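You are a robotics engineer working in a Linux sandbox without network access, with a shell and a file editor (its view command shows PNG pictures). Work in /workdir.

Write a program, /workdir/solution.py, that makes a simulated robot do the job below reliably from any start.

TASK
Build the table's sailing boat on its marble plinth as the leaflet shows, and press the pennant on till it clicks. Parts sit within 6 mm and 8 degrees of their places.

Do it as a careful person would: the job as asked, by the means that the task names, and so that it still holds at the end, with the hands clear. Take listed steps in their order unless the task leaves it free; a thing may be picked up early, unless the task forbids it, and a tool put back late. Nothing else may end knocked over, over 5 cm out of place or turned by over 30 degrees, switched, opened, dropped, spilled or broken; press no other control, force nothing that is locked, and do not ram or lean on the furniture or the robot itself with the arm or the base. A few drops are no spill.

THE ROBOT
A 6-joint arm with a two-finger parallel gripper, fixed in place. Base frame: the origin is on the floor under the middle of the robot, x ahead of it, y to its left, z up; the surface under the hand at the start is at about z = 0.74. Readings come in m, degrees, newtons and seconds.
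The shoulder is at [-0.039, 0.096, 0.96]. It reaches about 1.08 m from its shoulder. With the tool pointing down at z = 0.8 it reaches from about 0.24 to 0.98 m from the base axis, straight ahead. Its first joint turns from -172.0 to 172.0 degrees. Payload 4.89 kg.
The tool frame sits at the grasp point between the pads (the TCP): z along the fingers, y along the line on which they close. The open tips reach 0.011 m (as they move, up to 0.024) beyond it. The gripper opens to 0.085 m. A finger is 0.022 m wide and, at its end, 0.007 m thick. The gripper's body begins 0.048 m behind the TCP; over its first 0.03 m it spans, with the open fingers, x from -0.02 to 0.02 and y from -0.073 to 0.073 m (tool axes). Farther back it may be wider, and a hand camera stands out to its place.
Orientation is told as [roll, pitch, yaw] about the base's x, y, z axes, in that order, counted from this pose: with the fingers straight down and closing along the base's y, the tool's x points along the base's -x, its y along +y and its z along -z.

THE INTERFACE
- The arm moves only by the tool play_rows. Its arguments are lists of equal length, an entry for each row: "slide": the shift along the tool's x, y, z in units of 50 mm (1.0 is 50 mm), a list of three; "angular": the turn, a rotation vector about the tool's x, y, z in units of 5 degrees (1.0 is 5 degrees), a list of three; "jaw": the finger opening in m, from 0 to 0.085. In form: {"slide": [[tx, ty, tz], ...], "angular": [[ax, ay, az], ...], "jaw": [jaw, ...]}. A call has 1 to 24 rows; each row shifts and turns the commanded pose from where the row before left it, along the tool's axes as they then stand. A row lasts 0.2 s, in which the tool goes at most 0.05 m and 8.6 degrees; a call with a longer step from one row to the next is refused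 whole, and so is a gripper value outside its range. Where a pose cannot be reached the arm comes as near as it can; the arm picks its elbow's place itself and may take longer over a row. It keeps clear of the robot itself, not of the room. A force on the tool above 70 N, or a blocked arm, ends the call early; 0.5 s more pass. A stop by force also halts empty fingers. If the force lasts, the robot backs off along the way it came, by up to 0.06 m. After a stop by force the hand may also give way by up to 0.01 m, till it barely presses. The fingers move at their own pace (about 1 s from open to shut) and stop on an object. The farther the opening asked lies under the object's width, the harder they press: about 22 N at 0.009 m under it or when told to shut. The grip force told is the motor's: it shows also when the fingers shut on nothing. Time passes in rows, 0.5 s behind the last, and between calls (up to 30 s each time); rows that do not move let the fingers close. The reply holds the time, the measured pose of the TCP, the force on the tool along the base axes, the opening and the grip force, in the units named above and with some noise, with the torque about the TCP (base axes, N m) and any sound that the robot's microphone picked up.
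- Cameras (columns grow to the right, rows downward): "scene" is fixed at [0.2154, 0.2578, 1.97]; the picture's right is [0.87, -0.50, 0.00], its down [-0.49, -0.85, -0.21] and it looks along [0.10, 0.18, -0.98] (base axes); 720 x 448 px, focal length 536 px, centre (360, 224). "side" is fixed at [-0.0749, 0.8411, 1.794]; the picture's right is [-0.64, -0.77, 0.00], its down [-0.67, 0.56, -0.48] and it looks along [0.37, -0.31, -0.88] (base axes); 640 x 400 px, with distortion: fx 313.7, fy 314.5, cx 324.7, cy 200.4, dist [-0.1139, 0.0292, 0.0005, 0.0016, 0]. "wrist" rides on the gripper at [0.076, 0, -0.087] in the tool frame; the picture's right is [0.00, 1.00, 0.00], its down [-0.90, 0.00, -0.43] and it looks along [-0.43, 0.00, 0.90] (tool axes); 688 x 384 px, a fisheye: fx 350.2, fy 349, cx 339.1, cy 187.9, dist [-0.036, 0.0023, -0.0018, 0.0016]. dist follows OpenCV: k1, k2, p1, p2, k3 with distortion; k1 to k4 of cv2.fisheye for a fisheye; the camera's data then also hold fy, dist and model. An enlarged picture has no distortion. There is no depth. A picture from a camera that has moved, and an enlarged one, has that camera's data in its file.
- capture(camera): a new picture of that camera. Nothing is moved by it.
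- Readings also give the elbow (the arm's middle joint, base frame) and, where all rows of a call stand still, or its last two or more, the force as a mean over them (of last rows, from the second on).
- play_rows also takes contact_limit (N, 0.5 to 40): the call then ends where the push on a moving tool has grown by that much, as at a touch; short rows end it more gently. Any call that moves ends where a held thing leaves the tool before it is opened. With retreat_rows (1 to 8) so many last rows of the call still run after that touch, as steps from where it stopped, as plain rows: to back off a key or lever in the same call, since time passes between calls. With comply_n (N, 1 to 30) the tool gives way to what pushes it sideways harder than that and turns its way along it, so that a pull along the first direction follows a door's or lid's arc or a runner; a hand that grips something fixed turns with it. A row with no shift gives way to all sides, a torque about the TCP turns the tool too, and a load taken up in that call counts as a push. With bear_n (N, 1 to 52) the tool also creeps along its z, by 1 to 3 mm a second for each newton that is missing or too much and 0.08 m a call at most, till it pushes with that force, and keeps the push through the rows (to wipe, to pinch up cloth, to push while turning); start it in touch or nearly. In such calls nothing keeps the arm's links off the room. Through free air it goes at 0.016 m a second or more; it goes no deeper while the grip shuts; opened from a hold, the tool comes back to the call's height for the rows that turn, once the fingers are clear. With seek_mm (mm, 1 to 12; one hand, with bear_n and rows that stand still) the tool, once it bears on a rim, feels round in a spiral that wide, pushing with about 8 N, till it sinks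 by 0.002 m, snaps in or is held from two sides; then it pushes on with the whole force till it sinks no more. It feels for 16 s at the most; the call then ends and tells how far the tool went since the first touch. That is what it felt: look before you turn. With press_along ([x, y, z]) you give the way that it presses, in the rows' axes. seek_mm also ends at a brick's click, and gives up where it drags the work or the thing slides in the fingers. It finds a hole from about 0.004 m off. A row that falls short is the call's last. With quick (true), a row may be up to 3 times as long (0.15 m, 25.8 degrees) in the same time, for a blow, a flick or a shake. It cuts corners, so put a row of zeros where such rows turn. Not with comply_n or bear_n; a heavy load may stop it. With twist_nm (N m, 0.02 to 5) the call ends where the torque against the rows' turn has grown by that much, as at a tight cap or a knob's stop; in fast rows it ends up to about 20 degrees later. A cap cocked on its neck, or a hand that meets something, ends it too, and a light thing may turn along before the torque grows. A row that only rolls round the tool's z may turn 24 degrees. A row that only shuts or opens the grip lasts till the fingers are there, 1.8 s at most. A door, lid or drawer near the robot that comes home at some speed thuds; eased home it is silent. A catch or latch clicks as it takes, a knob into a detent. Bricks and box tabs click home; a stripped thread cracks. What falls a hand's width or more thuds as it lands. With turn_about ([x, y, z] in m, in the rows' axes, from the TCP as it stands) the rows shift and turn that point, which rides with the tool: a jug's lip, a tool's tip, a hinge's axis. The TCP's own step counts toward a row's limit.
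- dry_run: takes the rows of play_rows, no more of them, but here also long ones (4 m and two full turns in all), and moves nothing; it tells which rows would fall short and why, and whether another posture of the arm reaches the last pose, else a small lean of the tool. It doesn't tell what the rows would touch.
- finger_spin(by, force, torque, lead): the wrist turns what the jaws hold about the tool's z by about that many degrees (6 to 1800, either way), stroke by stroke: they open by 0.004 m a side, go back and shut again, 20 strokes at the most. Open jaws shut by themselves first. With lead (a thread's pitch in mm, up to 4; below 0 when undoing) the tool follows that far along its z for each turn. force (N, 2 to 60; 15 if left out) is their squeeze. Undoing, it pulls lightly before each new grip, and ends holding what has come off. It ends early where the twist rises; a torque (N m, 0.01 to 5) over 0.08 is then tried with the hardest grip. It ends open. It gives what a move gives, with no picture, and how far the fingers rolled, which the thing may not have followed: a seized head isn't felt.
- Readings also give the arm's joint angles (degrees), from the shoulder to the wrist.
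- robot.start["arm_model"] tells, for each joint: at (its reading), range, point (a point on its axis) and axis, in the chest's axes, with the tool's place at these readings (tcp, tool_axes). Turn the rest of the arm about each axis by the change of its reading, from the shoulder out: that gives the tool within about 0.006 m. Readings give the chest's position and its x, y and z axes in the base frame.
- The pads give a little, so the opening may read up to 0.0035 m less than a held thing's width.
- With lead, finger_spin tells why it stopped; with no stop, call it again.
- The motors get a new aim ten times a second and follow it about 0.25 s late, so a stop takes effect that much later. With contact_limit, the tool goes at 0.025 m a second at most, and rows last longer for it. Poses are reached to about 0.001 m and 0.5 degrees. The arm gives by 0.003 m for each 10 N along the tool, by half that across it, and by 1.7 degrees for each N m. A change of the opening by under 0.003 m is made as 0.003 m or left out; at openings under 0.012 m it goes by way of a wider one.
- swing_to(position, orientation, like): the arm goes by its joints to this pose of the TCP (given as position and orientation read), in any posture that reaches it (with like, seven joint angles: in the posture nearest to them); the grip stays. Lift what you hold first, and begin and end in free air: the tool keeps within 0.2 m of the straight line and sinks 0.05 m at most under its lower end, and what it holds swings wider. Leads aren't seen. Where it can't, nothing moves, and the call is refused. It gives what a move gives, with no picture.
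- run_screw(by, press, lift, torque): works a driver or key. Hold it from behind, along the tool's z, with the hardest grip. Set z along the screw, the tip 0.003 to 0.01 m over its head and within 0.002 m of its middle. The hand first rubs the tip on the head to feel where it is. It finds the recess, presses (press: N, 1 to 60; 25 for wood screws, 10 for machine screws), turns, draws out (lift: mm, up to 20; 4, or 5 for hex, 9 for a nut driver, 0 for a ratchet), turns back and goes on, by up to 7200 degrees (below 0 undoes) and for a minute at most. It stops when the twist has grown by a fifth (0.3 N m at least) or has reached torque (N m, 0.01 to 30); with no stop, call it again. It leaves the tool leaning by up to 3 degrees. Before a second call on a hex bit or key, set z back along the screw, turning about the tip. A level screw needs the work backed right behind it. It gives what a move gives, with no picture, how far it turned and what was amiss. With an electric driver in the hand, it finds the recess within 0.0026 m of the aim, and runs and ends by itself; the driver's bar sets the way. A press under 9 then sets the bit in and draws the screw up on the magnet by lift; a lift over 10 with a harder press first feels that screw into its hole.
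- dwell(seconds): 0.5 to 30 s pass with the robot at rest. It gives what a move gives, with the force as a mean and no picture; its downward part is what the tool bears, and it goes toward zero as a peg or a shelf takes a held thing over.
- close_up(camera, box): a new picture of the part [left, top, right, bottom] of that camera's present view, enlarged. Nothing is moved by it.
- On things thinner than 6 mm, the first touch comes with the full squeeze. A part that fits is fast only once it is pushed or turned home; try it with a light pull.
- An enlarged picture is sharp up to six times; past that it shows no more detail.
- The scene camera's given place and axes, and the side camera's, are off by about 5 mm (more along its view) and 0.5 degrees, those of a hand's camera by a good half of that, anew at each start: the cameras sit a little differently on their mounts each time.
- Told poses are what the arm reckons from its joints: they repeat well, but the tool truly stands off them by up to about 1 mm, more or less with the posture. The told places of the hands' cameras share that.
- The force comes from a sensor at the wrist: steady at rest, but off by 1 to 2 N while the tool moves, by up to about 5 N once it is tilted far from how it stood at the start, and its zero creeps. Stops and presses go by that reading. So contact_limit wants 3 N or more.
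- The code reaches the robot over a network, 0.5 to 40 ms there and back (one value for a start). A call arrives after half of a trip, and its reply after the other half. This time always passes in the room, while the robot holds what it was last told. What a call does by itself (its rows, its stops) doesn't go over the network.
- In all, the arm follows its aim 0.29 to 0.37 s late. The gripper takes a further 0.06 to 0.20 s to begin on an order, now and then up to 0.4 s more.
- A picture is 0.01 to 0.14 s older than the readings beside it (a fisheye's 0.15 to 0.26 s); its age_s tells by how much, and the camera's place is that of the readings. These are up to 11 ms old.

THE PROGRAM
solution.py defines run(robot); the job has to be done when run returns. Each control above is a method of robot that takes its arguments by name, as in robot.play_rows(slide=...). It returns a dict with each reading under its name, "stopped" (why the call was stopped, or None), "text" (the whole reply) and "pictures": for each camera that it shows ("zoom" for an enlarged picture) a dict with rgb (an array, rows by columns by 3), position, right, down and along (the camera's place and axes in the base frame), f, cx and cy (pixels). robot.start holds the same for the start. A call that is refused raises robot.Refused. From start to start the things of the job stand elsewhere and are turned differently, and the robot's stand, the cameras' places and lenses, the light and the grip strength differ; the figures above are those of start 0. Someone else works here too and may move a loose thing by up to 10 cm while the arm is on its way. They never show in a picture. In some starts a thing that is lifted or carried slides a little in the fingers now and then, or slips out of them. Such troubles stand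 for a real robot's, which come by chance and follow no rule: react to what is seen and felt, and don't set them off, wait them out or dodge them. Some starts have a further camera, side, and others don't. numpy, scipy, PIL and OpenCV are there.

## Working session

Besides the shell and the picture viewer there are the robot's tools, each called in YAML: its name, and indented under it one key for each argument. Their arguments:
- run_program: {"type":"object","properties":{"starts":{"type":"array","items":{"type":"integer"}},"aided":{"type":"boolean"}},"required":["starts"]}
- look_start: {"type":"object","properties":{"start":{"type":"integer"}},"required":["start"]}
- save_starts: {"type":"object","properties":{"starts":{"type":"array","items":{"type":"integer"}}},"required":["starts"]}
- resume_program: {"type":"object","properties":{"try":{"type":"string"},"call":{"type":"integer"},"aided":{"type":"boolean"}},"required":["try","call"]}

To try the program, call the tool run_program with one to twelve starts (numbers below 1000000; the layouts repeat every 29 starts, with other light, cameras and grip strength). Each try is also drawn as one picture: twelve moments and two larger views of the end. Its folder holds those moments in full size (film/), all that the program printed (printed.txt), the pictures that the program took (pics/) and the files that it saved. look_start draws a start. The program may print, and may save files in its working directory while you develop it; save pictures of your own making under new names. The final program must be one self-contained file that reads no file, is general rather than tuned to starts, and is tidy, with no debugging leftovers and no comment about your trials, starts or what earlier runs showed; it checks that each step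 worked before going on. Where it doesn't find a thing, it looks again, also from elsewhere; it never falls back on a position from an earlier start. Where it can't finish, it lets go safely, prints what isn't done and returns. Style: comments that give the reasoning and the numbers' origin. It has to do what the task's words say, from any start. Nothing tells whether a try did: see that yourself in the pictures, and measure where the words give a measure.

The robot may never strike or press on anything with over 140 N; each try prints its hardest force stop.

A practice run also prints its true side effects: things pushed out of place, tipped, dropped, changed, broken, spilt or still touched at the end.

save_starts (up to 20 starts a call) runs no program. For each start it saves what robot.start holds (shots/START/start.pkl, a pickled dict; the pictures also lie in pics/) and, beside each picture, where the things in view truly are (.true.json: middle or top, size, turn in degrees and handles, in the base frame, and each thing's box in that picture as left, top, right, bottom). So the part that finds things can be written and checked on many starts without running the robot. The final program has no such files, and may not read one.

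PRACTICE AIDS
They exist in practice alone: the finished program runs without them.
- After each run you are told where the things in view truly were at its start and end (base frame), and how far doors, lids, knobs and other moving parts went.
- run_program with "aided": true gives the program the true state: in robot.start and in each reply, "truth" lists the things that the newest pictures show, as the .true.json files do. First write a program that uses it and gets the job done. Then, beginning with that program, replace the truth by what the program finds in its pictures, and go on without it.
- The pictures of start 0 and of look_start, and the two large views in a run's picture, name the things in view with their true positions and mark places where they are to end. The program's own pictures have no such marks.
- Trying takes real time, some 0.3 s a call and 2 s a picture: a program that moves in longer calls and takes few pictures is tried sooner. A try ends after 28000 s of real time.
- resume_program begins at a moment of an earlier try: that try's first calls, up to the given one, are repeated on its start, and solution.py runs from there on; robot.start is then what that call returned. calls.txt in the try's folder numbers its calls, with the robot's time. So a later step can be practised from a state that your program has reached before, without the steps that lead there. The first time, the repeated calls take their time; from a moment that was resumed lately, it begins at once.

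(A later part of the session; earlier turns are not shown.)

```bash
cd /workdir; cat src/55_arm.py src/60_world.py
```

```text
# --------------------------------------------------------------------------- driving the arm

OPEN = 0.085
EMPTY = 0.0012        # a smaller opening holds nothing: the thinnest piece of the kit has 2 mm


class Trouble(Exception):
    """A step did not work out; whoever catches this looks again and tries anew."""


class Hopeless(Exception):
    """There is nothing left to try."""


class Arm:
    """Turns poses into rows. Rows add up on the commanded pose, so `aim` keeps track of that."""

    def __init__(self, robot):
        self.robot = robot
        self.reply = robot.start
        self.aim = self.tool
        self.jaw = min(self.width, OPEN)
        self.still = True
        self.clicked = False
        self.part = None          # the name of the part that it holds
        self.hold = None          # the tool's pose in that part's frame

    @property
    def tool(self):
        """The measured pose of the TCP."""
        rotation = Rotation.from_euler("xyz", self.reply["orientation"], degrees=True).as_matrix()
        return pose(self.reply["position"], rotation * (-1, 1, -1))

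    @property
    def joints(self):
        return np.delete(self.reply["joint angles"], 2)       # the third reading is no joint

    @property
    def width(self):
        return max(0.0, self.reply["grip_width"])

    @property
    def held_place(self):
        return self.tool @ inverse(self.hold)

    @property
    def load(self):
        """The held part's points in the tool frame, if there is one."""
        return apply(inverse(self.hold), SHAPES[self.part].cloud) if self.part else None

    def carried(self, tool):
        """The held part as a body, with the tool at the given pose."""
        return [(SHAPES[self.part], tool @ inverse(self.hold))] if self.part else []

    def check_held(self):
        if self.part and self.width < EMPTY:
            name, self.part = self.part, None
            raise Trouble(f"the {name} has slipped out of the fingers")

    def note(self, reply):
        self.reply = reply
        self.clicked |= "snap" in reply["text"] or "click" in reply["text"]

    def play(self, poses, **options):
        """Goes through the poses, a row each. Returns why it stopped early, or None."""
        rows = []
        for last, one in zip([self.aim, *poses], poses):        # a row takes 0.05 m and 8.6 degrees
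            shift, swing = difference(last, one)
            count = int(max(shift / 0.049, swing / 8.4)) + 1
            rows += [between(last, one, (k + 1) / count) for k in range(count)]
        for begin in range(0, len(rows), 24):
            chunk = [self.aim, *rows[begin:begin + 24]]
            steps = np.array([as_step(inverse(a) @ b) for a, b in zip(chunk, chunk[1:])])
            self.note(self.robot.play_rows(slide=(steps[:, :3] / 0.05).tolist(),
                                           angular=(np.degrees(steps[:, 3:]) / 5).tolist(),
                                           jaw=[float(self.jaw)] * len(steps), **options))
            self.aim, self.still = chunk[-1], False
            stopped = self.reply["stopped"] or ("out of reach" in self.reply["text"] and "fell short")
            if stopped:
                # A touch leaves the commanded turn as it was; other stops take over the measured one.
                touch = "on the row's line" in stopped and not np.any(np.abs(steps[:, 3:]) > 1e-4)
                self.aim = pose(self.tool[:3, 3], (self.aim if touch else self.tool)[:3, :3])
                return stopped
        return None

    def straight(self, target, row=0.02, **options):
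        """Goes straight to a commanded pose, in rows of at most the given length."""
        shift, swing = difference(self.aim, target)
        count = int(max(shift / row, swing / min(7.0, row * 500))) + 1
        return self.play([between(self.aim, target, (k + 1) / count) for k in range(count)], **options)

    def slide(self, shift, row=0.02, **options):
        return self.straight(shifted(self.aim, shift), row, **options)

    def reach(self, target, row=0.01):
        """Brings the measured pose to the target; the joints' play leaves it up to 0.5 mm off."""
        self.straight(target, row)
        for _ in range(3):
            error = as_step(inverse(self.tool) @ target)
            if np.linalg.norm(error[:3]) < 0.0003 and np.degrees(np.linalg.norm(error[3:])) < 0.5:
                break
            self.straight(self.aim @ nudge(0.8 * error), row)

    def go(self, room, target, opening=OPEN):
        """Goes to a pose by a free way; empty fingers take their new opening on the way."""
        if not self.part:
            self.jaw = opening
        goal = joints_for(target)
        rows = goal is not None and room.path(self.joints, goal, max(self.jaw, self.width), self.load)
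        if not rows:
            raise Trouble("there is no free way for the arm")
        stopped = self.play(rows)
        self.check_held()
        if stopped:
            raise Trouble(f"the arm {stopped}")

    def grip(self, opening):
        self.jaw = float(np.clip(opening, 0, OPEN))
        self.play([self.aim])

    def rest(self):
        """Lets the arm come to rest, since a picture is up to 0.26 s older than its readings."""
        if not self.still:
            self.feel()

    def feel(self):
        """The force on the tool at rest. Its zero depends on the tilt, so only changes count."""
        self.note(self.robot.dwell(seconds=0.5))
        self.still = True
        return np.array(self.reply["mean force"])


# --------------------------------------------------------------------------- what stands where

class Berth:
    """A place for a part: on a peg or in a hole of a carrier, or on the table if there is none.

    `entry` is how far the part has to rise to come free.
    """

    def __init__(self, carrier, offset, entry=0.0):
        self.carrier, self.offset, self.entry = carrier, offset, entry


def seat(carrier, x, y, z, entry, yaw=0):
    return Berth(carrier, pose(np.array([x, y, z]) / 1000) @ turn("z", yaw), entry / 1000)


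# The leaflet's steps, in its order. The lifebuoy looks the same after each quarter turn.
STEPS = {
    "hull": [seat("plinth", 10, 0, 76, 16)],
    "cabin": [seat("hull", DECK_HOLES["main sail"], 0, 0, 12)],
    "lifebuoy": [seat("hull", 70, 0, 0, 16, yaw) for yaw in (0, 90, 180, 270)],
    **{name: [seat("hull", DECK_HOLES[name], 0, 0, TENON)]
       for name in ("wheel", "rudder", "mizzen", "jib")},
    "main sail": [seat("hull", DECK_HOLES["main sail"], 0, 0, TENON + 20)],     # through the cabin
    "pennant": [seat("main sail", 0, 0, 165, 13)],
}
# How the kit is handed over in its two blocks, and the hole in each that is left empty.
STOWED = {
    "mizzen": seat("sail block", 60, -35, 30, TENON), "main sail": seat("sail block", 60, 35, 30, TENON),
    "jib": seat("fittings block", 40, 35, 30, TENON), "pennant": seat("fittings block", 60, -35, 30, 10),
}
SPARE_HOLES = [seat(block, x, -35, 30, TENON, yaw) for block, x in SPARE_X.items()
               for yaw in (0, 90, 180, 270)]
WITH_TENON = ("wheel", "rudder", "mizzen", "jib", "main sail")


def spare_berths(name):
    """The holes and pegs in the blocks that take a part."""
    return ([STOWED[name]] if name in STOWED else []) + (SPARE_HOLES if name in WITH_TENON else [])


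class World:
    """The places of the things, and which of them rides on which."""

    def __init__(self):
        self.places, self.berths = {}, {}
        self.cloth = None         # the table's outline

    def set(self, name, place):
        """Notes a thing's place and the peg or hole that it is on, if any. Its riders go along."""
        for rider in self.family(name)[1:]:
            self.places[rider] = place @ inverse(self.places[name]) @ self.places[rider]
        self.places[name], self.berths[name] = place, None
        least = np.inf
        for berth in STEPS.get(name, []) + spare_berths(name):
            if berth.carrier in self.places:
                offset = inverse(self.place_of(berth)) @ place
                x, y, z = offset[:3, 3]
                swing = difference(offset, np.eye(4))[1]
                if np.hypot(x, y) < 0.006 and -0.004 < z < berth.entry and offset[2, 2] > 0.96 and swing < least:
                    self.berths[name], least = berth, swing

    def forget(self, name):
        del self.places[name], self.berths[name]

    def family(self, name):
        """A thing and all that rides on it."""
        riders = [other for other, berth in self.berths.items() if berth and berth.carrier == name]
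        return [name] + [member for rider in riders for member in self.family(rider)]

    def seated(self, name, shift=0.003, swing=5.0):
        """Whether a part sits where the leaflet shows it, with a reserve on the 6 mm and 8 degrees."""
        berth = self.berths.get(name)
        if berth not in STEPS[name]:
            return False
        off = difference(self.place_of(berth), self.places[name])
        return off[0] < shift and off[1] < swing

    def berth_now(self, name):
        """The berth that a part is to be taken from, as it truly stands there."""
        return Berth(None, self.places[name], self.berths[name].entry if self.berths[name] else 0.0)

    def bodies(self, without=()):
        return [(SHAPES[name], place) for name, place in self.places.items() if name not in without]

    def place_of(self, berth):
        return berth.offset if berth.carrier is None else self.places[berth.carrier] @ berth.offset

    def assembly(self, name):
        """One shape for a thing with its riders, in the thing's frame."""
        members = self.family(name)
        if len(members) == 1:
            return SHAPES[name]
        back = inverse(self.places[name])
        return joined({member: back @ self.places[member] for member in members})

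    def free_spot(self, name):
        """A spot on the table, in easy reach and near the part, with room for the hand round it."""
        tree = Room(self.bodies([name])).tree
        near = self.places.get(name, self.places["plinth"])[:3, 3]
        spots = [SHOULDER * (1, 1, 0) + (out * np.cos(angle), out * np.sin(angle), TABLE)
                 for out in np.arange(0.4, 0.75, 0.04) for angle in np.radians(range(-150, 150, 4))]
        need = SHAPES[name].radius + 0.1

        def merit(spot):
            inside = cv2.pointPolygonTest(self.cloth, tuple(spot[:2].tolist()), True) + 0.05
            return min(tree.query(spot + 0.03 * UP)[0], inside, need) - 0.03 * np.linalg.norm(spot - near)

        return max(spots, key=merit)


def joined(offsets):
    """One shape from several of the kit's, each at its offset."""
    return Shape([(apply(offset, points / 1000) * 1000, paint)
                  for name, offset in offsets.items() for points, paint in SOLIDS[name]])
```

```bash
cd /workdir; cat src/65_holds.py
```

```text
# --------------------------------------------------------------------------- choosing holds

ALONG, ACROSS = (1, 0, 0), (0, 1, 0)


def round_pinches(middle, axis, angles, width, cost=0.0):
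    """Pinches on something round, turned about its axis from the one across the boat."""
    return [(middle, turn(axis, angle)[:3, 1], width, cost + abs(angle) / 150) for angle in angles]


def mast_pinches(z, cost=0.0):
    return round_pinches((0, 0, z), "z", (0, -15, 15, -35, 35), 11, cost)


# Where a part can be pinched: the middle between the pads (mm), the line on which they close,
# the width there (mm), and a cost that puts the firmest pinches first. The dear ones serve to
# fetch a part out of a tight spot, or to stand it up again if it has fallen.
PINCHES = {
    "hull": [((x, 0, -7), ACROSS, 58, abs(x) / 40) for x in (0, -20, 20)],
    "cabin": [((x, 0, 12), ACROSS, 36, abs(x + 23) / 60) for x in (-23, -45, 0)]
    + [((-23, 0, 10), ALONG, 78, 1), ((-23, 0, 10), UP, 20, 1)],
    "lifebuoy": [((0, 0, 5.3), turn("z", yaw)[:3, 1], 36, 0) for yaw in range(0, 180, 15)],
    # The wheel rolls off single spokes, so each pad takes two.
    "wheel": round_pinches((-8, 0, 23.5), "x", (-22.5, 22.5, -67.5, 67.5), 32.3, 0.2)
    + [((-1.9, 0, 21), ALONG, 15.8, 0), ((0, 0, -12), ACROSS, 8, 1)],
    "rudder": [((-13, 0, 7.3), ALONG, 42, 0.1), ((-13, 0, 7.3), UP, 15.4, 1)]
    + [((x, 0, 7.3), ACROSS, 12, 0) for x in (-13, 0)],
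    "mizzen": mast_pinches(102) + mast_pinches(85, 0.1) + [((0, 0, 13), ALONG, 8, 1)],
    "jib": [((0, 0, 22), ACROSS, 8, 0), ((-22, 0, 75), ACROSS, 4.2, 1), ((0, 0, 13), ALONG, 8, 1)],
    "main sail": mast_pinches(157) + mast_pinches(135, 0.1) + [((0, 0, 25), ALONG, 8, 1)],
    "pennant": round_pinches((0, 0, 11), "z", (0, -15, 15, -35, 35), 15)
    + [((-16.7, 0, 11.5), ALONG, 48.5, 1), ((0, 0, 11), UP, 22, 1)],
}
APPROACH = 0.05       # the hand comes in along its own axis over this distance
EXTRA_LEG = 2.0       # the cost of setting a part down and taking it anew


@lru_cache(maxsize=None)
def all_holds(name):
    """Every pinch at every lean and depth: tool poses in the part's frame, widths and costs."""
    tools, widths, costs = [], [], []
    for middle, closing, width, cost in PINCHES[name]:
        for lean, flip in product(range(0, 360, 10), (0, 180)):
            frame = pose(np.array(middle) / 1000) @ tipping(ACROSS, closing)
            frame = frame @ turn("y", lean) @ turn("z", flip)
            for aside, depth in product((0, -4, 4, -7, 7), (2, 4, 7, 11, 15)):
                tools.append(frame @ pose((aside / 1000, 0, depth / 1000 - finger_reach(width / 1000))))
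                widths.append(width / 1000)
                costs.append(cost + 1.5 / depth + 1.5 / (11 - abs(aside)))      # far from the pad's edges
    return np.array(tools), np.array(widths), np.array(costs)


def openings(width):
    """The usual opening round a part, and a narrow one. Under 0.012 m the jaws make a detour."""
    return [min(OPEN, max(width + 2 * side, 0.014)) for side in (0.006, 0.003)]


@lru_cache(maxsize=None)
def fits_in_hand(name, index):
    """Whether nothing but the pads meets the part, in the hold and on the way into it."""
    tools, widths, _ = all_holds(name)
    back, width = inverse(tools[index]), widths[index]
    points = apply(back, SHAPES[name].cloud)
    if hand_gap(points, width + 0.003) < 0.0009 or any(
            hand_gap(points + (0, 0, way), openings(width)[1]) < 0.002 for way in (0.015, 0.03)):
        return False
    # A pad that lands 1.5 mm off must not press on a sail either: that would jam the tenon.
    x, y, z = apply(back, SHAPES[name].fine_cloud).T
    between_pads = (np.abs(x) < 0.0125) & (np.abs(z - finger_reach(width) + 0.019) < 0.0205)
    return np.all(np.abs(y[between_pads]) < width / 2 + 0.0005)


def tenon_in_sight(name, hold, width):
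    """The share of the tenon's tip that the hand's camera sees in a hold."""
    tip = box((-4, 4), (-4, 4), (1.5 - TENON,)) / 1000
    bodies = [(SHAPES[name], np.eye(4)), (hand_shape(round(width * 1000)), hold)]
    return in_sight(apply(hold, CAMERA[:3, 3]), tip, bodies)


class Planner:
    """Finds the hold, and if need be the stops on the way, that bring a part to its seat."""

    def __init__(self, world, name, failed=()):
        self.world, self.name = world, name
        self.tools, self.widths, self.costs = all_holds(name)
        for hold in failed:       # holds like one that has failed are tried last
            alike = np.linalg.norm(self.tools[:, :3] - hold[:3], axis=1) < (0.4, 0.4, 0.4, 0.012)
            self.costs = self.costs + 0.8 * alike.all(1)
        self.rooms, self.rough_costs, self.visits = {}, {}, {}

    def floor(self, berth):
        """The height of what the part stands on: the hand has to stay above it."""
        place = self.world.place_of(berth)
        if self.name in WITH_TENON and berth.entry:
            return place[2, 3]
        return apply(place, SHAPES[self.name].corners)[:, 2].min()

    def room(self, berth):
        floor = round(self.floor(berth), 3)
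        if floor not in self.rooms:
            self.rooms[floor] = Room(self.world.bodies([self.name]), floor)
        return self.rooms[floor]

    def rough(self, berth):
        """For all holds at a berth: a cost for the lean; infinite if the hand meets the floor."""
        if berth not in self.rough_costs:
            tools = self.world.place_of(berth) @ self.tools
            lean = np.degrees(np.arccos(np.clip(-tools[:, 2, 2], -1, 1)))
            cost = np.where(lean < 63, 0.5 * (lean / 45) ** 2, np.inf)
            for width in np.unique(self.widths):
                same = self.widths == width
                height = box_heights(tools[same], width).min(1) - self.floor(berth)
                cost[same] += np.where(height > 0.0014, (0.0008 / np.maximum(height, 1e-4)) ** 2, np.inf)
            self.rough_costs[berth] = cost
        return self.rough_costs[berth]

    def visit(self, berth, hold, width):
        """The least gap as the hand comes to a berth and leaves it, and the opening to use there."""
        tool = self.world.place_of(berth) @ hold
        backed = [joints_for(tool @ pose((0, 0, -back))) for back in (0, 0.015, 0.03, APPROACH)]
        raised = [joints_for(shifted(tool, share * (berth.entry + 0.02) * UP)) for share in (0.5, 1)]
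        if any(joints is None for joints in backed + raised) or np.ptp([j[5] for j in backed + raised]) > 90:
            return -1.0, None
        room = self.room(berth)
        carried = min(room.gap(joints, width, floor=False) for joints in raised)
        if carried < 0.001:
            return carried, None
        wide, narrow = openings(width)
        gap = min(carried, *[room.gap(joints, wide, floor=False) for joints in backed])
        if gap < 0.004:
            other = min(carried, *[room.gap(joints, narrow, floor=False) for joints in backed])
            if other > gap + 0.001:
                return other, narrow
        return gap, wide

    def tightness(self, berth, index):
        """A cost for the gaps that a hold leaves at a berth."""
        if (berth, index) not in self.visits:
            gap, _ = self.visit(berth, self.tools[index], self.widths[index])
            self.visits[berth, index] = 0.5 * (0.005 / gap) ** 2 if gap > 0.0018 else np.inf
        return self.visits[berth, index]

    def leg(self, source, target, bound=np.inf):
        """The cheapest hold that serves at both berths, as (cost, index), if it beats the bound."""
        rough = self.costs + self.rough(source) + self.rough(target)
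        best = bound, None
        for index in np.argsort(rough):
            cost = rough[index]
            if cost >= best[0] - 0.1:         # a gain this small is not worth looking for
                break
            if not fits_in_hand(self.name, index):
                continue
            if self.name in WITH_TENON and target.entry:
                cost += 3 * max(0, 0.5 - tenon_in_sight(self.name, self.tools[index], self.widths[index]))
            for berth in (target, source):
                if cost < best[0]:
                    cost += self.tightness(berth, index)
            if cost < best[0]:
                best = cost, index
        return best

    def fallback(self, hold, width):
        """The best berth that a part can be put in with the hold that the hand has on it now."""
        for berths in (STEPS[self.name], self.holes(), self.table_berths()):
            usable = [berth for berth in berths if self.serves(berth, hold, width)]
            if usable:
                return max(usable, key=lambda berth: -(self.world.place_of(berth) @ hold)[2, 2])
        return None

    def serves(self, berth, hold, width):
        """Whether a hold will do at a berth. A part that is well in its hole may drop the rest."""
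        height = box_heights(self.world.place_of(berth) @ hold, width).min() - self.floor(berth)
        return height > -0.002 - berth.entry / 3 and self.visit(berth, hold, width)[0] > 0.001

    def takes_part(self, berth):
        """Whether the part has room at a berth; the rudder's blade has to hang beside the block."""
        cloud = SHAPES[self.name].cloud
        hanging = apply(berth.offset, cloud[(cloud[:, 2] < -0.002) & (cloud[:, 0] < -0.006)])
        over_block = np.all(np.abs(hanging[:, :2]) < SHAPES[berth.carrier].high[:2] + 0.002, axis=1)
        gaps = self.room(berth).tree.query(apply(self.world.place_of(berth), cloud))[0]
        return not over_block.any() and gaps.min() > 0.004

    def holes(self):
        """The holes and pegs in the blocks where the part can be set down for a while."""
        return [berth for berth in spare_berths(self.name) if self.takes_part(berth)]

    def table_berths(self):
        """The ways in which the part can be laid down on a free spot."""
        spot = pose(self.world.free_spot(self.name))
        return [Berth(None, spot @ turn("z", yaw) @ rest)
                for rest in RESTS[self.name] for yaw in range(0, 360, 45)]

    def route(self, source):
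        """The first leg of the best way from a berth to the part's seat: (hold's index, berth)."""
        best = np.inf, None, None
        reached = {goal: 0.0 for goal in STEPS[self.name]}      # berths, and the cost from each on
        stops = None
        for _ in range(4):
            for berth, onward in sorted(reached.items(), key=lambda item: item[1]):
                cost, index = self.leg(source, berth, best[0] - onward)
                if index is not None:
                    best = cost + onward, index, berth
            if best[0] < min(reached.values()) + EXTRA_LEG + 1.5:
                break
            stops = self.holes() + self.table_berths() if stops is None else stops
            further = {}
            for stop in stops:
                extra = EXTRA_LEG + (0 if stop.carrier else 1)      # a hole holds a part more surely
                least = best[0] - extra - 0.5
                for berth, onward in reached.items():
                    cost, index = self.leg(stop, berth, least - onward)
                    if index is not None:
                        least = cost + onward
                        further[stop] = least + extra
            reached, stops = further, [stop for stop in stops if stop not in further]
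            if not reached:
                break
        if best[1] is None:
            raise Trouble(f"no hold brings the {self.name} to its place")
        return best[1:]
```

```bash
cd /workdir; cat src/80_builder.py
```

```text
# --------------------------------------------------------------------------- building

BACK = pose((0, 0, -APPROACH))
PADS = pose((0, 0, 0.012))        # about where the pads bear on a part, in the tool frame
HOVER = 0.01                      # how far a part stays over its peg or hole till it is lowered
# Where to try, in mm, if a part lands on the rim. A chamfer takes up about 1.2 mm.
NUDGES = [[(0, 0, 0), *[radius * turn("z", yaw)[:3, 0] for yaw in range(first, 360, step)]]
          for radius, first, step in ((1.3, 0, 90), (1.5, 45, 90), (2.6, 0, 45))]


class Builder:
    """Takes the parts and puts them in their places, looking before and after each move."""

    def __init__(self, robot):
        self.arm, self.world = Arm(robot), World()
        self.eyes = Eyes(self.arm, self.world)
        self.scout = Scout(self.eyes)
        self.target = None        # the berth that the held part is going to
        self.unladen = None       # the force on the tool just before a grip
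        self.failed_holds = {name: [] for name in STEPS}

    def carry_to(self, tool):
        self.arm.go(Room(self.world.bodies()), tool)

    def pick(self, name):
        """Takes a part in a hold that suits its next berth, and lifts it clear."""
        arm, world = self.arm, self.world
        planner, source = Planner(world, name, self.failed_holds[name]), world.berth_now(name)
        index, self.target = planner.route(source)
        hold, width = planner.tools[index], planner.widths[index]
        opening = planner.visit(source, hold, width)[1]
        self.failed_holds[name].append(hold)
        arm.go(Room(world.bodies()), source.offset @ hold @ BACK, opening)

        # Someone may have moved the part while the arm was on its way.
        picture = self.eyes.close_up(apply(source.offset, SHAPES[name].cloud))
        if self.scout.refit(name, [picture]).doubt > MUCH_DOUBT:
            self.scout.relocate(name)
            raise Trouble(f"the {name} was not as it had been seen")
        source = world.berth_now(name)
        if not Planner(world, name).serves(source, hold, width):
            raise Trouble(f"the {name} needs another hold")

        mishap = self.grasp(source.offset @ hold, width) or self.lift(name, source.entry + 0.02)
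        if mishap:
            self.let_go(opening)
            self.scout.relocate(name)
            raise Trouble(f"{mishap} at the {name}")
        self.failed_holds[name].pop()
        arm.part, arm.hold = name, hold
        world.forget(name)

    def grasp(self, tool, width):
        """Brings the fingers round a part, ready to stop at a touch. Returns any mishap."""
        arm = self.arm
        arm.straight(tool @ BACK)
        stopped = (arm.straight(tool @ pose((0, 0, -0.012)), 0.005, contact_limit=5)
                   or arm.straight(tool, 0.002, contact_limit=5))
        if not stopped:
            arm.reach(tool)
        elif difference(arm.tool, tool)[0] < 0.003:       # the tips have brushed the table
            arm.slide(0.001 * UP)
        else:
            return "the fingers met something"
        self.unladen = arm.feel()
        arm.grip(0)
        return "the grip failed" if abs(arm.width - width) > 0.0045 else None     # pads give 3.5 mm

    def lift(self, name, height):
        """Lifts what is gripped, and weighs it on the way. Returns any mishap."""
        # The hull weighs 2.4 N and the other parts under 0.6 N. A tenon that jams would take its
        # block along, which takes 2.5 N to tip.
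        arm = self.arm
        down, most = arm.aim, 4.5 if name == "hull" else 2.1
        for rise in (0.008, height):
            stopped = arm.straight(shifted(down, rise * UP), 0.004)
            if arm.width < EMPTY:
                return "the fingers slipped off"
            if stopped or (self.unladen - arm.feel())[2] > most:
                arm.straight(down, 0.002, contact_limit=8)
                return "something stuck"
        return None

    def let_go(self, opening):
        """Opens the fingers and draws them back along the way that they came."""
        self.arm.grip(opening)
        self.arm.part = None
        self.arm.straight(self.arm.aim @ BACK, 0.008)

    def fit_in_hand(self, pictures, spread, width, slide=np.eye(4)):
        """Fits the held part, starting from its hold with a slide between the pads."""
        pads = self.arm.tool @ PADS
        return fit(pictures, SHAPES[self.arm.part], pads @ slide @ inverse(pads) @ self.arm.held_place,
                   spread, self.world.bodies(), width, pads)

    def hover_pose(self):
        seated = self.world.place_of(self.target) @ self.arm.hold
        return shifted(seated, (self.target.entry + HOVER) * UP)

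    def take_aim(self, most_doubt):
        """Looks at the part and its berth in one picture, so that the arm's errors cancel.

        Returns whether both are about as they were thought to be.
        """
        arm, world, carrier = self.arm, self.world, self.target.carrier
        mouth = apply(world.place_of(self.target), SHAPES[arm.part].cloud)
        if carrier:
            points = apply(world.places[carrier], SHAPES[carrier].cloud)
            mouth = points[cKDTree(mouth).query(points)[0] < 0.008]
        picture = self.eyes.view_berth(self.hover_pose(), mouth, carrier)

        # As the pads close, a part may turn a little between them, and a round one may roll.
        held = self.fit_in_hand([picture], spreads((1, 0.5, 1), (3, 1.5, 5)), 0.004)
        pads = arm.tool @ PADS
        x, _, z, _, swing, _ = as_step(inverse(pads) @ held.place @ inverse(arm.held_place) @ pads)
        if held.doubt > most_doubt or np.hypot(x, z) > 0.0018 or abs(np.degrees(swing)) > 2.5:
            return False
        arm.hold = inverse(held.place) @ arm.tool
        if not carrier:
            return True

        place, rocks = world.places[carrier], carrier in WITH_TENON
        seen = fit([picture], SHAPES[carrier], place,
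                   spreads(0.7, 0.7 if rocks else (0.05, 0.05, 0.2)),
                   [*world.bodies([carrier]), *arm.carried(arm.tool)], 0.003, place if rocks else None)
        if seen.doubt > most_doubt + 0.25:
            self.scout.relocate(carrier)
            return False
        world.set(carrier, seen.place)
        return True

    def study(self):
        """Finds how the part has slid in the fingers, and a berth that suits the new hold."""
        arm = self.arm
        pictures = self.eyes.view_held()
        slides = [pose((x, 0, z)) @ turn("y", swing) for swing in (0, -8, 8, -18, 18, -32, 32, -55, 55)
                  for x, z in ((0, 0), (0, 0.008), (-0.008, 0.003), (0.008, 0.003))]
        best = best_of((self.fit_in_hand(pictures, spreads((4, 0.5, 4), (3, 6, 6)), 0.008, slide)
                        for slide in slides), 0.5)
        if not best.sound:
            return False
        arm.hold = inverse(best.place) @ arm.tool
        planner = Planner(self.world, arm.part)
        if not planner.serves(self.target, arm.hold, arm.width):
            self.target = planner.fallback(arm.hold, arm.width)
        return self.target is not None

    def lower(self, nudges):
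        """Lowers the part by feel. Returns whether it is down; if not, it is drawn out again."""
        arm, berth = self.arm, self.target
        place = self.world.place_of(berth)
        axis, seated = place[:3, 2] if berth.entry else UP, place @ arm.hold
        floor = Planner(self.world, arm.part).floor(berth)
        lowest = max(-0.004, floor + 0.0007 - box_heights(seated, arm.width).min())

        def height():
            return (arm.tool - seated)[:3, 3] @ axis

        self.carry_to(self.hover_pose())
        for aside in nudges:
            arm.reach(shifted(seated, place[:3, :3] @ aside / 1000 + (berth.entry + 0.003) * axis), 0.004)
            # A stop comes 0.25 s late, so 1 mm rows add some 3 N to the limit. The second,
            # firmer push lets a chamfer bend the arm the rest of the way aside.
            for limit in (4, 7):
                arm.slide((lowest - height()) * axis, 0.001, contact_limit=limit)
                arm.check_held()
                if height() < max(lowest, 0) + 0.002 or not berth.entry:
                    return True
            if height() < min(0.007, berth.entry / 3):
                return True
            wedged = height() < berth.entry - 0.004       # in the hole, but askew
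            arm.slide((berth.entry + 0.003 - height()) * axis, 0.002)
            if wedged:
                break
        arm.slide(HOVER * axis)
        return False

    def put(self):
        """Brings the held part to its berth, or to another if it has slid too far in the fingers."""
        self.arm.check_held()
        patterns = list(NUDGES)
        for attempt in range(7):
            if not patterns or (attempt > 0 and not self.study()):
                break
            if self.take_aim(0.35 + 0.1 * attempt) and self.lower(patterns.pop(0)):
                return self.release()
        return self.lay_down()

    def release(self):
        """Lets go of a part at its berth, and looks how it has come to stand."""
        arm, name = self.arm, self.arm.part
        opening = Planner(self.world, name).visit(self.target, arm.hold, arm.width)[1]
        self.let_go(opening or openings(arm.width)[1])
        self.world.set(name, self.world.place_of(self.target))
        self.scout.confirm(name)

    def lay_down(self):
        """Lays a part whose hold is unknown or useless on a free spot, by feel."""
        arm, name = self.arm, self.arm.part
        spot = self.world.free_spot(name)
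        level = tipping(arm.aim[:3, 2], -UP) @ pose(rotation=arm.aim[:3, :3])
        hangs = 0.024 - min(0.0, apply(level, arm.load)[:, 2].min())
        self.carry_to(shifted(level, spot + (hangs + SHAPES[name].radius / 2) * UP))
        arm.straight(shifted(level, spot + (finger_reach(arm.width) + 0.002) * UP), 0.002,
                     contact_limit=3.5)
        self.let_go(OPEN)
        if not self.scout.identify(name, pose(spot) @ RESTS[name][0]):
            self.world.forget(name)

    def build(self, name):
        """Does one step of the leaflet, looking again and trying anew when something goes wrong."""
        for _ in range(14):
            try:
                if not self.arm.part:
                    if name not in self.world.places:
                        self.scout.find(name)
                    if self.world.seated(name):
                        return
                    self.scout.refresh()
                    self.pick(name)
                self.put()
            except Trouble as trouble:
                print(f"Trying again, as {trouble}.")
        raise Hopeless(f"the {name} would not go in its place")

    def press_pennant(self):
        """Pushes the pennant with the shut fingertips. Returns whether it has clicked."""
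        arm = self.arm
        top = self.world.places["pennant"] @ pose((0, 0, SHAPES["pennant"].high[2]))
        above = top @ turn("x", 180) @ pose((0, 0, -0.02 - finger_reach(0)))
        self.eyes.move([(0, above @ turn("z", yaw)) for yaw in range(0, 360, 30)], lambda *_: 0, 0.003)
        arm.grip(0)
        start, free = arm.aim, arm.feel()
        arm.straight(start @ pose((0, 0, 0.028)), 0.001, contact_limit=4)
        # Each step adds about 4 N, and push fits go home under 30 N at most.
        for _ in range(16):
            if arm.clicked or (arm.feel() - free)[2] > 34:
                break
            arm.straight(arm.aim @ pose((0, 0, 0.0015)), 0.001)
        arm.straight(start, 0.003)
        return arm.clicked

    def survey(self):
        for aside in 2 * self.eyes.aside_poses():
            try:
                return self.scout.survey(aside)
            except Trouble as trouble:
                print(f"Looking again, as {trouble}.")
        raise Hopeless("the kit cannot be made out")

    def work(self):
        self.survey()
        for name in STEPS:
            self.arm.clicked = False
            self.build(name)
        for _ in range(3):
            if self.arm.clicked or self.press_pennant():
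                break
            self.scout.confirm("pennant")
            self.build("pennant")
        else:
            raise Hopeless("the pennant does not click")
        for name in STEPS:        # a later step may have disturbed an earlier one
            self.scout.confirm(name)
            self.build(name)

    def retire(self):
        """Lays down whatever is still held, and takes the hand away from the boat."""
        try:
            if self.arm.part:
                self.lay_down()
            floor = TABLE if len(self.world.places) > len(STEPS) else SKY
            self.arm.go(Room(self.world.bodies(), floor), self.eyes.aside_poses()[0])
        except (Trouble, self.arm.robot.Refused) as reason:
            print(f"The arm stays where it is, as {reason}.")


def run(robot):
    builder = Builder(robot)
    try:
        builder.work()
        print("The boat is built, and its pennant has clicked.")
    except (Hopeless, Trouble, robot.Refused) as reason:
        missing = [name for name in STEPS if not builder.world.seated(name)]
        print(f"Not done, as {reason}. Not in place: {', '.join(missing) or 'nothing'}.")
    builder.retire()
```

```bash
cd /workdir; cat src/40_fit.py src/50_room.py
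```

```text
# --------------------------------------------------------------------------- fitting outlines

def tone(rgb):
    """Colours as two log ratios, which shadows hardly change, and a weakened brightness."""
    logs = np.log(np.asarray(rgb, np.float32) + 8)
    return np.stack([logs[..., 0] - logs[..., 1], logs[..., 2] - logs[..., 1],
                     0.35 * logs.mean(-1)], -1)


TONES = tone(list(PAINTS.values()))


class Picture:
    """An undistorted picture; `mount` is the pose of the camera as the robot tells it."""

    def __init__(self, data, tool=None, jaw=None):
        self.rgb = np.asarray(data["rgb"])[..., :3].astype(np.float32)
        axes = np.array([data["right"], data["down"], data["along"]], float).T
        self.mount = pose(data["position"], Rotation.from_matrix(axes).as_matrix())
        self.camera = self.mount
        self.focus = float(data["f"])
        # The told centre counts from the picture's corner, array indices from a pixel's middle.
        self.centre = np.array([data["cx"], data["cy"]], float) - 0.5
        self.size = np.array(self.rgb.shape[1::-1])
        self.play = 0.0       # how far the camera may be from where it is thought to be
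        self.hidden = np.zeros(self.rgb.shape[:2], bool)
        self.hand = [] if tool is None else [(hand_shape(round(jaw * 1000)), tool)]

    @property
    def eye(self):
        return self.camera[:3, 3]

    @cached_property
    def green(self):
        """The pixels that show the table's cloth."""
        tones = tone(cv2.blur(self.rgb, (3, 3)))
        return (tones[..., 0] < -0.08) & (tones[..., 1] < 0.02) & (tones[..., :2].sum(-1) < -0.25)

    def seen_from(self, camera):
        moved = copy.copy(self)
        moved.camera = camera
        return moved

    def reduced(self, scale):
        """The same picture with fewer pixels, and with its colour cast judged by the cloth."""
        small = copy.copy(self)
        small.rgb = cv2.resize(self.rgb, None, fx=scale, fy=scale, interpolation=cv2.INTER_AREA)
        small.size = np.array(small.rgb.shape[1::-1])
        small.hidden = cv2.resize(self.hidden.astype(np.float32), small.size,
                                  interpolation=cv2.INTER_AREA) > 0
        small.focus, small.centre = self.focus * scale, (self.centre + 0.5) * scale - 0.5
        green = self.green & ~self.hidden
        if green.mean() > 0.03:       # shadows and glare are local, so the cloth nearby counts most
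            cloth = cv2.resize(np.dstack([self.rgb * green[..., None], green]), (36, 36),
                               interpolation=cv2.INTER_AREA)
            cloth = cv2.GaussianBlur(cloth, (0, 0), 1.5) + 0.05 * cloth.mean((0, 1))
            small.rgb *= PAINTS["table"] / cv2.resize(cloth[..., :3] / cloth[..., 3:], small.size)
        return small

    def project(self, points, camera=None):
        local = apply(inverse(self.camera if camera is None else camera), points)
        return local[..., :2] / np.maximum(local[..., 2:], 1e-4) * self.focus + self.centre

    def rays(self, pixels):
        flat = (np.asarray(pixels, float) - self.centre) / self.focus
        return unit(np.c_[flat, np.ones(len(flat))]) @ self.camera[:3, :3].T

    def at_height(self, pixels, height):
        """Where the rays through these pixels meet a level plane."""
        rays = self.rays(pixels)
        return self.eye + rays * (height - self.eye[2]) / np.minimum(rays[:, 2:], -1e-3)

    def contains(self, pixels, border=0):
        return np.all((pixels >= border) & (pixels <= self.size - 1 - border), axis=-1)

    def sample(self, pixels, image=None):
        """Colours at a two-dimensional array of pixel places."""
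        return cv2.remap(self.rgb if image is None else image, pixels.astype(np.float32), None,
                         cv2.INTER_LINEAR, borderMode=cv2.BORDER_REPLICATE)

    def trace(self, pixels, bodies):
        return trace(self.eye, self.rays(pixels), bodies)


def trace(eye, rays, bodies):
    """What rays meet among (shape, place) pairs: the distance, the body, its solid, its paint."""
    reach = np.full(len(rays), np.inf)
    body, solid = np.full(len(rays), -1), np.zeros(len(rays), int)
    paint = np.full(len(rays), PAINT["table"])
    for number, (shape, place) in enumerate(bodies):
        far, which = shape.cast(apply(inverse(place), eye), rays @ place[:3, :3])
        nearer = far < reach
        reach[nearer], body[nearer], solid[nearer] = far[nearer], number, which[nearer]
        paint[nearer] = shape.paints[which[nearer]]
    return reach, body, solid, paint


def in_sight(eye, points, bodies):
    """The share of the points that none of the bodies hides."""
    reach = trace(eye, unit(points - eye), bodies)[0]
    return float(np.mean(reach > np.linalg.norm(points - eye, axis=1) - 0.002))


class Outline:
    """Points on the visible paint borders of a shape, and where one picture shows them."""

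    def __init__(self, picture, shape, place, others=(), count=500):
        self.picture = picture
        edges = shape.rim(apply(inverse(place), picture.eye))
        ends = apply(place, shape.corners[edges[:, :2]])
        in_front = np.all((ends - picture.eye) @ picture.camera[:3, 2] > 0.01, axis=1)
        edges, ends = edges[in_front], ends[in_front]
        flat = picture.project(ends)
        lengths = np.minimum(np.linalg.norm(flat[:, 1] - flat[:, 0], axis=1), 3000) + 1e-9
        total = np.r_[0, np.cumsum(lengths)]
        marks = np.arange(1.0, total[-1], np.clip(total[-1] / (2 * count), 2.0, 8.0))
        index = np.searchsorted(total, marks) - 1
        share = ((marks - total[index]) / lengths[index])[:, None]
        edges, flat = edges[index], flat[index]
        points = shape.corners[edges[:, 0]] * (1 - share) + shape.corners[edges[:, 1]] * share
        pixels = picture.project(apply(place, points))
        normals = unit(flat[:, 1] - flat[:, 0])[:, ::-1] * (1, -1)

        # A ray to each side of a point tells whether it is in sight, and between which paints.
        keep = picture.contains(pixels, 4)
        keep[keep] = ~picture.hidden[tuple(pixels[keep].astype(int).T[::-1])]
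        edges, share, points, pixels, normals = (
            array[keep] for array in (edges, share, points, pixels, normals))
        bodies = [(shape, place), *others, *picture.hand]
        sides = [picture.trace(pixels + 1.2 * sign * normals, bodies) for sign in (-1, 1)]
        own = [(body == 0) & (solid == edges[:, 4]) for _, body, solid, _ in sides]
        normals[own[1]] *= -1
        inside = shape.paints[edges[:, 4]]
        outside = np.where(own[1], sides[0][3], sides[1][3])
        beyond = np.where(own[1], sides[0][0], sides[1][0])
        distance = np.linalg.norm(apply(place, points) - picture.eye, axis=1)
        contrast = TONES[outside] - TONES[inside]
        # Wood before wood shows only by its shading, and only where there is a gap behind it.
        faint = np.linalg.norm(contrast, axis=1) < 0.2
        keep = ((own[0] != own[1]) & (outside != PAINT["hand"])
                & (beyond > distance + np.where(faint, 0.004, -0.0012)))
        self.edges, self.share, self.points = edges[keep], share[keep], points[keep]
        self.pixels, self.normals = pixels[keep], normals[keep]
        self.contrast, self.faint = contrast[keep], faint[keep]
        self.scale = distance[keep] / picture.focus
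        self.found = self.pixels
        self.weight = np.zeros(len(self.points))

    def search(self, width):
        """Looks for each border up to `width` metres to either side of where it should be."""
        count = len(self.points)
        if count == 0:
            return self
        span = max(3.0, width / np.median(self.scale))
        step = max(0.5, span / 40)
        offsets = np.arange(-span - 3, span + 3.01, step)
        lines = self.pixels[:, None] + offsets[:, None] * self.normals[:, None]
        along = (self.normals[:, ::-1] * (1, -1))[:, None]
        colours = sum(self.picture.sample(lines + k * along) for k in (-1.5, 0, 1.5)) / 3
        colours = gaussian_filter1d(colours, max(1.0, 0.7 / step), axis=1, mode="nearest")
        lag = max(1, round(1.5 / step))
        change = tone(np.roll(colours, -lag, 1)) - tone(np.roll(colours, lag, 1))
        size = np.maximum(np.linalg.norm(self.contrast, axis=1), 0.2)
        match = np.einsum("nsc,nc->ns", change, self.contrast / size[:, None] ** 2)
        match[self.faint] = np.linalg.norm(change[self.faint], axis=2) / 0.2
        score = np.minimum(match, 0.35 + 0.3 * match) * (1 - 0.6 * (offsets / span) ** 2)
        score[:, np.abs(offsets) > span] = 0
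        score[~self.picture.contains(lines, 2)] = 0
        rows, best = np.arange(count), np.clip(score.argmax(1), 2 * lag, len(offsets) - 2 * lag - 1)

        # Ratios shift a blurred border toward its dark side; the plain colours' slope does not.
        jump = unit(colours[rows, best + lag] - colours[rows, best - lag])
        slope = np.einsum("nsc,nc->ns", np.gradient(colours, axis=1), jump)
        peak = np.where(np.abs(np.arange(len(offsets)) - best[:, None]) <= lag, slope, -1).argmax(1)
        peak = np.clip(peak, 1, len(offsets) - 2)
        before, top, after = (slope[rows, peak + k] for k in (-1, 0, 1))
        fine = np.clip((after - before) / np.maximum(2 * (2 * top - before - after), 1e-6), -1, 1)
        self.found = self.pixels + (offsets[peak] + fine * step)[:, None] * self.normals
        self.weight = np.clip((match[rows, best] - 0.1) / 0.25, 0, 1)
        self.weight[self.faint] *= 0.4 if width <= 0.001 else 0.0
        return self

    def across(self):
        """For each point, how nearly its border runs across the main run of the clear ones."""
        normals = self.normals[~self.faint]
        return (self.normals @ np.linalg.eigh(normals.T @ normals)[1][:, 0]) ** 2

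    def misfit(self, place, camera=None):
        """How far, in metres, each point lies off its border with the shape at this place."""
        pixels = self.picture.project(apply(place, self.points), camera)
        return np.sum((pixels - self.found) * self.normals, axis=1) * self.scale


def refine(outlines, misfits, step, spread, width):
    """Robust least squares: the step that makes `misfits(step)` small, given its prior spread."""
    weight = np.concatenate([outline.weight for outline in outlines])
    tolerance = np.maximum(width / 5, np.concatenate([outline.scale for outline in outlines]) / 2)
    # Neighbouring points err alike, so eight of them count as one reading, good to 0.1 mm at best.
    weight = weight / 8 / np.maximum(tolerance, 1e-4) ** 2
    for _ in range(3):
        misfit = misfits(step)
        slopes = np.array([misfits(step + 1e-6 * way) - misfit for way in np.eye(len(step))]) / 1e-6
        weighted = slopes * weight / (1 + (misfit / tolerance) ** 2) ** 2
        step = step - np.linalg.solve(weighted @ slopes.T + np.diag(spread ** -2.0),
                                      weighted @ misfit + step / spread ** 2)
    return step


def narrowing(width):
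    """Search widths from the given one down to 0.6 mm; the first is used twice, to get near."""
    return np.r_[width, np.geomspace(width, 0.0006, 1 + int(np.ceil(np.log2(width / 0.0006))))]


def spreads(shift, swing):
    """Six standard deviations, from millimetres and degrees."""
    return np.r_[np.broadcast_to(shift, 3) / 1000, np.radians(np.broadcast_to(swing, 3))]


GOOD_FIT = 0.45       # true fits bear out 0.6 to 0.95 of an outline, false ones under 0.35
MUCH_DOUBT = 0.6      # more than this says that a thing is not where it was fitted


class Fit(namedtuple("Fit", "place support doubt")):
    """A fitted place, with how far the pictures speak for it and against it (each 0 to 1)."""

    @property
    def merit(self):
        return self.support - self.doubt

    @property
    def sound(self):
        return self.support > GOOD_FIT and self.doubt < MUCH_DOUBT


def fit(pictures, shape, place, spread, others=(), width=0.004, frame=None):
    """Moves a shape till its outline lies on the borders in the pictures.

    `spread` tells how far it may be expected to move, along and about the axes of `frame` (the
    base axes at the shape's middle, if none is given).
    """
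    frame = pose(apply(place, shape.middle)) if frame is None else frame
    local = inverse(frame) @ place
    step = np.zeros(8)        # the last two numbers shift a camera within its play

    def unpack(trial):
        return frame @ nudge(trial) @ local, [
            picture.camera @ pose(np.r_[trial[6:], 0] * picture.play) for picture in pictures]

    def misfits(trial):
        moved, cameras = unpack(trial)
        return np.concatenate([one.misfit(moved, camera) for one, camera in zip(outlines, cameras)])

    for reach in narrowing(width):
        place, cameras = unpack(step)
        outlines = [Outline(picture.seen_from(camera), shape, place, others).search(reach)
                    for picture, camera in zip(pictures, cameras)]
        step = refine(outlines, misfits, step, np.r_[spread, 1, 1], reach)
    return Fit(unpack(step)[0], *judge(outlines, misfits(step)))


def judge(outlines, misfit):
    """The shares of the clear outline points that were found where they belong, and were not.

    A handful of points proves nothing either way. Long sides match wherever a thing lies along
    them, so the doubt is also taken among the few borders that run across them.
    """
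    clear = np.concatenate([~outline.faint for outline in outlines])
    scale = np.concatenate([outline.scale for outline in outlines])
    weight = np.concatenate([outline.weight for outline in outlines])
    found = weight * (np.abs(misfit) < np.maximum(0.0004, scale))
    across = np.concatenate([outline.across() for outline in outlines]) * clear
    return (found @ clear / (clear.sum() + 10),
            max((1 - found) @ clear / (clear.sum() + 10), (1 - found) @ across / (across.sum() + 5)))


def calibrate(pictures, bodies, camera_spread, body_spread=None):
    """Finds how a camera truly sits on its mount, from its pictures of well-known shapes.

    With `body_spread`, the first body's place is refined too. Returns the camera's correction
    and that body's fit.
    """
    shape, start = bodies[0]
    frame = pose(apply(start, shape.middle))
    # Each picture may be off by a little of its own, as the arm's told poses are.
    spread = np.r_[camera_spread, spreads(1e-6, 1e-6) if body_spread is None else body_spread,
                   np.tile(spreads(0.3, 0.04), len(pictures))]
    step = np.zeros(len(spread))

    def unpack(trial):
        correction, move, *own = map(nudge, trial.reshape(-1, 6))
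        places = [frame @ move @ inverse(frame) @ start] + [place for _, place in bodies[1:]]
        return places, [picture.mount @ correction @ one for picture, one in zip(pictures, own)]

    def misfits(trial):
        places, cameras = unpack(trial)
        return np.concatenate([outline.misfit(places[body], cameras[view])
                               for outline, (view, body) in zip(outlines, pairs)])

    pairs = list(np.ndindex(len(pictures), len(bodies)))
    for reach in narrowing(0.016):
        places, cameras = unpack(step)
        moved = [(body[0], place) for body, place in zip(bodies, places)]
        for picture, camera in zip(pictures, cameras):
            picture.camera = camera
        outlines = [Outline(pictures[view], *moved[body], moved[:body] + moved[body + 1:])
                    .search(reach) for view, body in pairs]
        step = refine(outlines, misfits, step, spread, reach)
    return nudge(step[:6]), Fit(unpack(step)[0][0], *judge(outlines, misfits(step)))


# --------------------------------------------------------------------------- keeping clear

FAR = 0.04        # gaps wider than this need not be known


def hand_gap(points, jaw):
    """How near points, given in the tool frame, come to the hand."""
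    middles, halves = hand_boxes(round(jaw * 1000))
    x, y, z = points.T
    points = points[(z < 0.024 + FAR) & (z > -0.15 - FAR) & (np.abs(x - 0.023) < 0.081 + FAR)
                    & (np.abs(y) < 0.074 + FAR)]
    if len(points) == 0:
        return FAR
    points[:, 1] = np.abs(points[:, 1])
    outside = np.maximum(np.abs(points[:, None] - middles.astype(np.float32))
                         - halves.astype(np.float32), 0)
    gaps = np.sqrt(np.einsum("pbk,pbk->pb", outside, outside).min(0))
    return float((gaps - BOX_DOUBT).min())


def box_heights(tools, jaw):
    """The height of the lowest corner of each of the hand's boxes, for one or many tool poses."""
    middles, halves = hand_boxes(round(jaw * 1000))
    up = tools[..., 2, :3].copy()
    up[..., 1] = -np.abs(up[..., 1])
    return tools[..., 2, 3:] + up @ middles.T - np.abs(up) @ halves.T - BOX_DOUBT


class Room:
    """The free space above a floor and round some bodies, for an arm with a given hand."""

    def __init__(self, bodies, floor=TABLE):
        clouds = [apply(place, shape.cloud) for shape, place in bodies]
        points = np.vstack([np.zeros((1, 3)), *[cloud[cloud[:, 2] > floor + 0.001] for cloud in clouds]])
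        self.points, self.floor = points.astype(np.float32), floor
        self.tree = cKDTree(points, balanced_tree=False, compact_nodes=False)

    def gap(self, joints, jaw, load=None, floor=True):
        """The least gap left by the arm, the hand, and a load given as points in the tool frame."""
        tool, line = posture(joints)
        balls, radii = arm_balls(line)
        frame = tool.astype(np.float32)
        gaps = [FAR, hand_gap((self.points - frame[:3, 3]) @ frame[:3, :3], jaw)]
        away = np.minimum(self.tree.query(balls, distance_upper_bound=0.11)[0], balls[:, 2] - TABLE)
        gaps.append((away - radii).min())
        # The camera stands out far enough to meet the forearm.
        lens = apply(tool, CAMERA[:3, 3])
        gaps.append(np.linalg.norm(balls[:sum(LINK_BALLS[:5])] - lens, axis=1).min() - 0.08)
        if floor:
            gaps.append(box_heights(tool, jaw).min() - self.floor)
        if load is not None:
            points = apply(tool, load)
            gaps += [self.tree.query(points, distance_upper_bound=FAR)[0].min() - 0.001,
                     points[:, 2].min() - self.floor]
        return min(gaps)

    def path(self, start, goal, jaw, load=None):
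        """Tool poses, a row apart, that lead from one posture to another; None if there is no way.

        The way is straight in the joints, or goes by postures above its two ends. Near an end it
        may be as tight as the end itself is.
        """
        ends = [(posture(joints)[0], self.gap(joints, jaw, load)) for joints in (start, goal)]
        lever = 0.12 if load is None else max(0.12, np.linalg.norm(load, axis=1).max())

        def apart(first, second):
            shift, swing = difference(first, second)
            return shift + np.radians(swing) * lever

        def leg(first, second, margin):
            rows, share, tool = [], 0.0, posture(first)[0]
            while share < 1:
                here = first + (second - first) * share
                gap = self.gap(here, jaw, load)
                if gap < min(margin, *[own - 0.001 + 0.08 * apart(tool, end) for end, own in ends]):
                    return None
                # Rows are shorter where it is tight, and within the limits of 0.05 m and 8.6 degrees.
                probe = posture(here + (second - first) * 0.01)[0]
                shift, swing = difference(tool, probe)
                pace = max(shift / 0.043, swing / 7.5, apart(tool, probe) / (2.2 * max(gap, 0.002) ** 1.15))
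                share = min(1.0, share + 0.01 / max(pace, 1e-6))
                tool = posture(first + (second - first) * share)[0]
                rows.append(tool)
            return rows

        ways = sorted(product(lifted(start), lifted(goal)),
                      key=lambda pair: travel(start, pair[0]) + travel(*pair) + travel(pair[1], goal))
        for margin in (0.025, 0.012, 0.005):
            legs = {}
            for way in ways:
                rows = []
                for first, second in ((start, way[0]), (way[1], goal), way):
                    key = first.tobytes() + second.tobytes()
                    if key not in legs:
                        legs[key] = [] if first is second else leg(first, second, margin)
                    if legs[key] is None:
                        break
                    rows.append(legs[key] + legs[key][-1:])       # a rest keeps the corner sharp
                else:
                    return (rows[0] + rows[2] + rows[1])[:-1]
        return None


def travel(first, second):
    """Roughly how many metres the hand goes from one posture to another."""
    return float(np.linalg.norm(np.radians(second - first) * (0.6, 0.6, 0.45, 0.25, 0.25, 0.12)))


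def lifted(joints):
    """A posture, and others above it or behind its tool, drawn in where they are out of reach."""
    tool = posture(joints)[0]
    upright = pose(tool[:3, 3]) @ tipping(tool[:3, 2], -UP) @ pose(rotation=tool[:3, :3])
    inward = unit((SHOULDER - tool[:3, 3]) * (1, 1, 0))
    wanted = [shifted(tool, height * UP) for height in (0.04, 0.09, 0.16, 0.25)]
    wanted += [tool @ pose((0, 0, -0.08)), shifted(tool, 0.1 * inward + 0.04 * UP)]
    wanted += [shifted(upright, height * UP) for height in (0.15, 0.3)]
    found = [joints]
    for one in wanted:
        options = (joints_for(shifted(one, inward * way)) for way in np.arange(0, 0.4, 0.03))
        found += islice((option for option in options if option is not None), 1)
    return found
```

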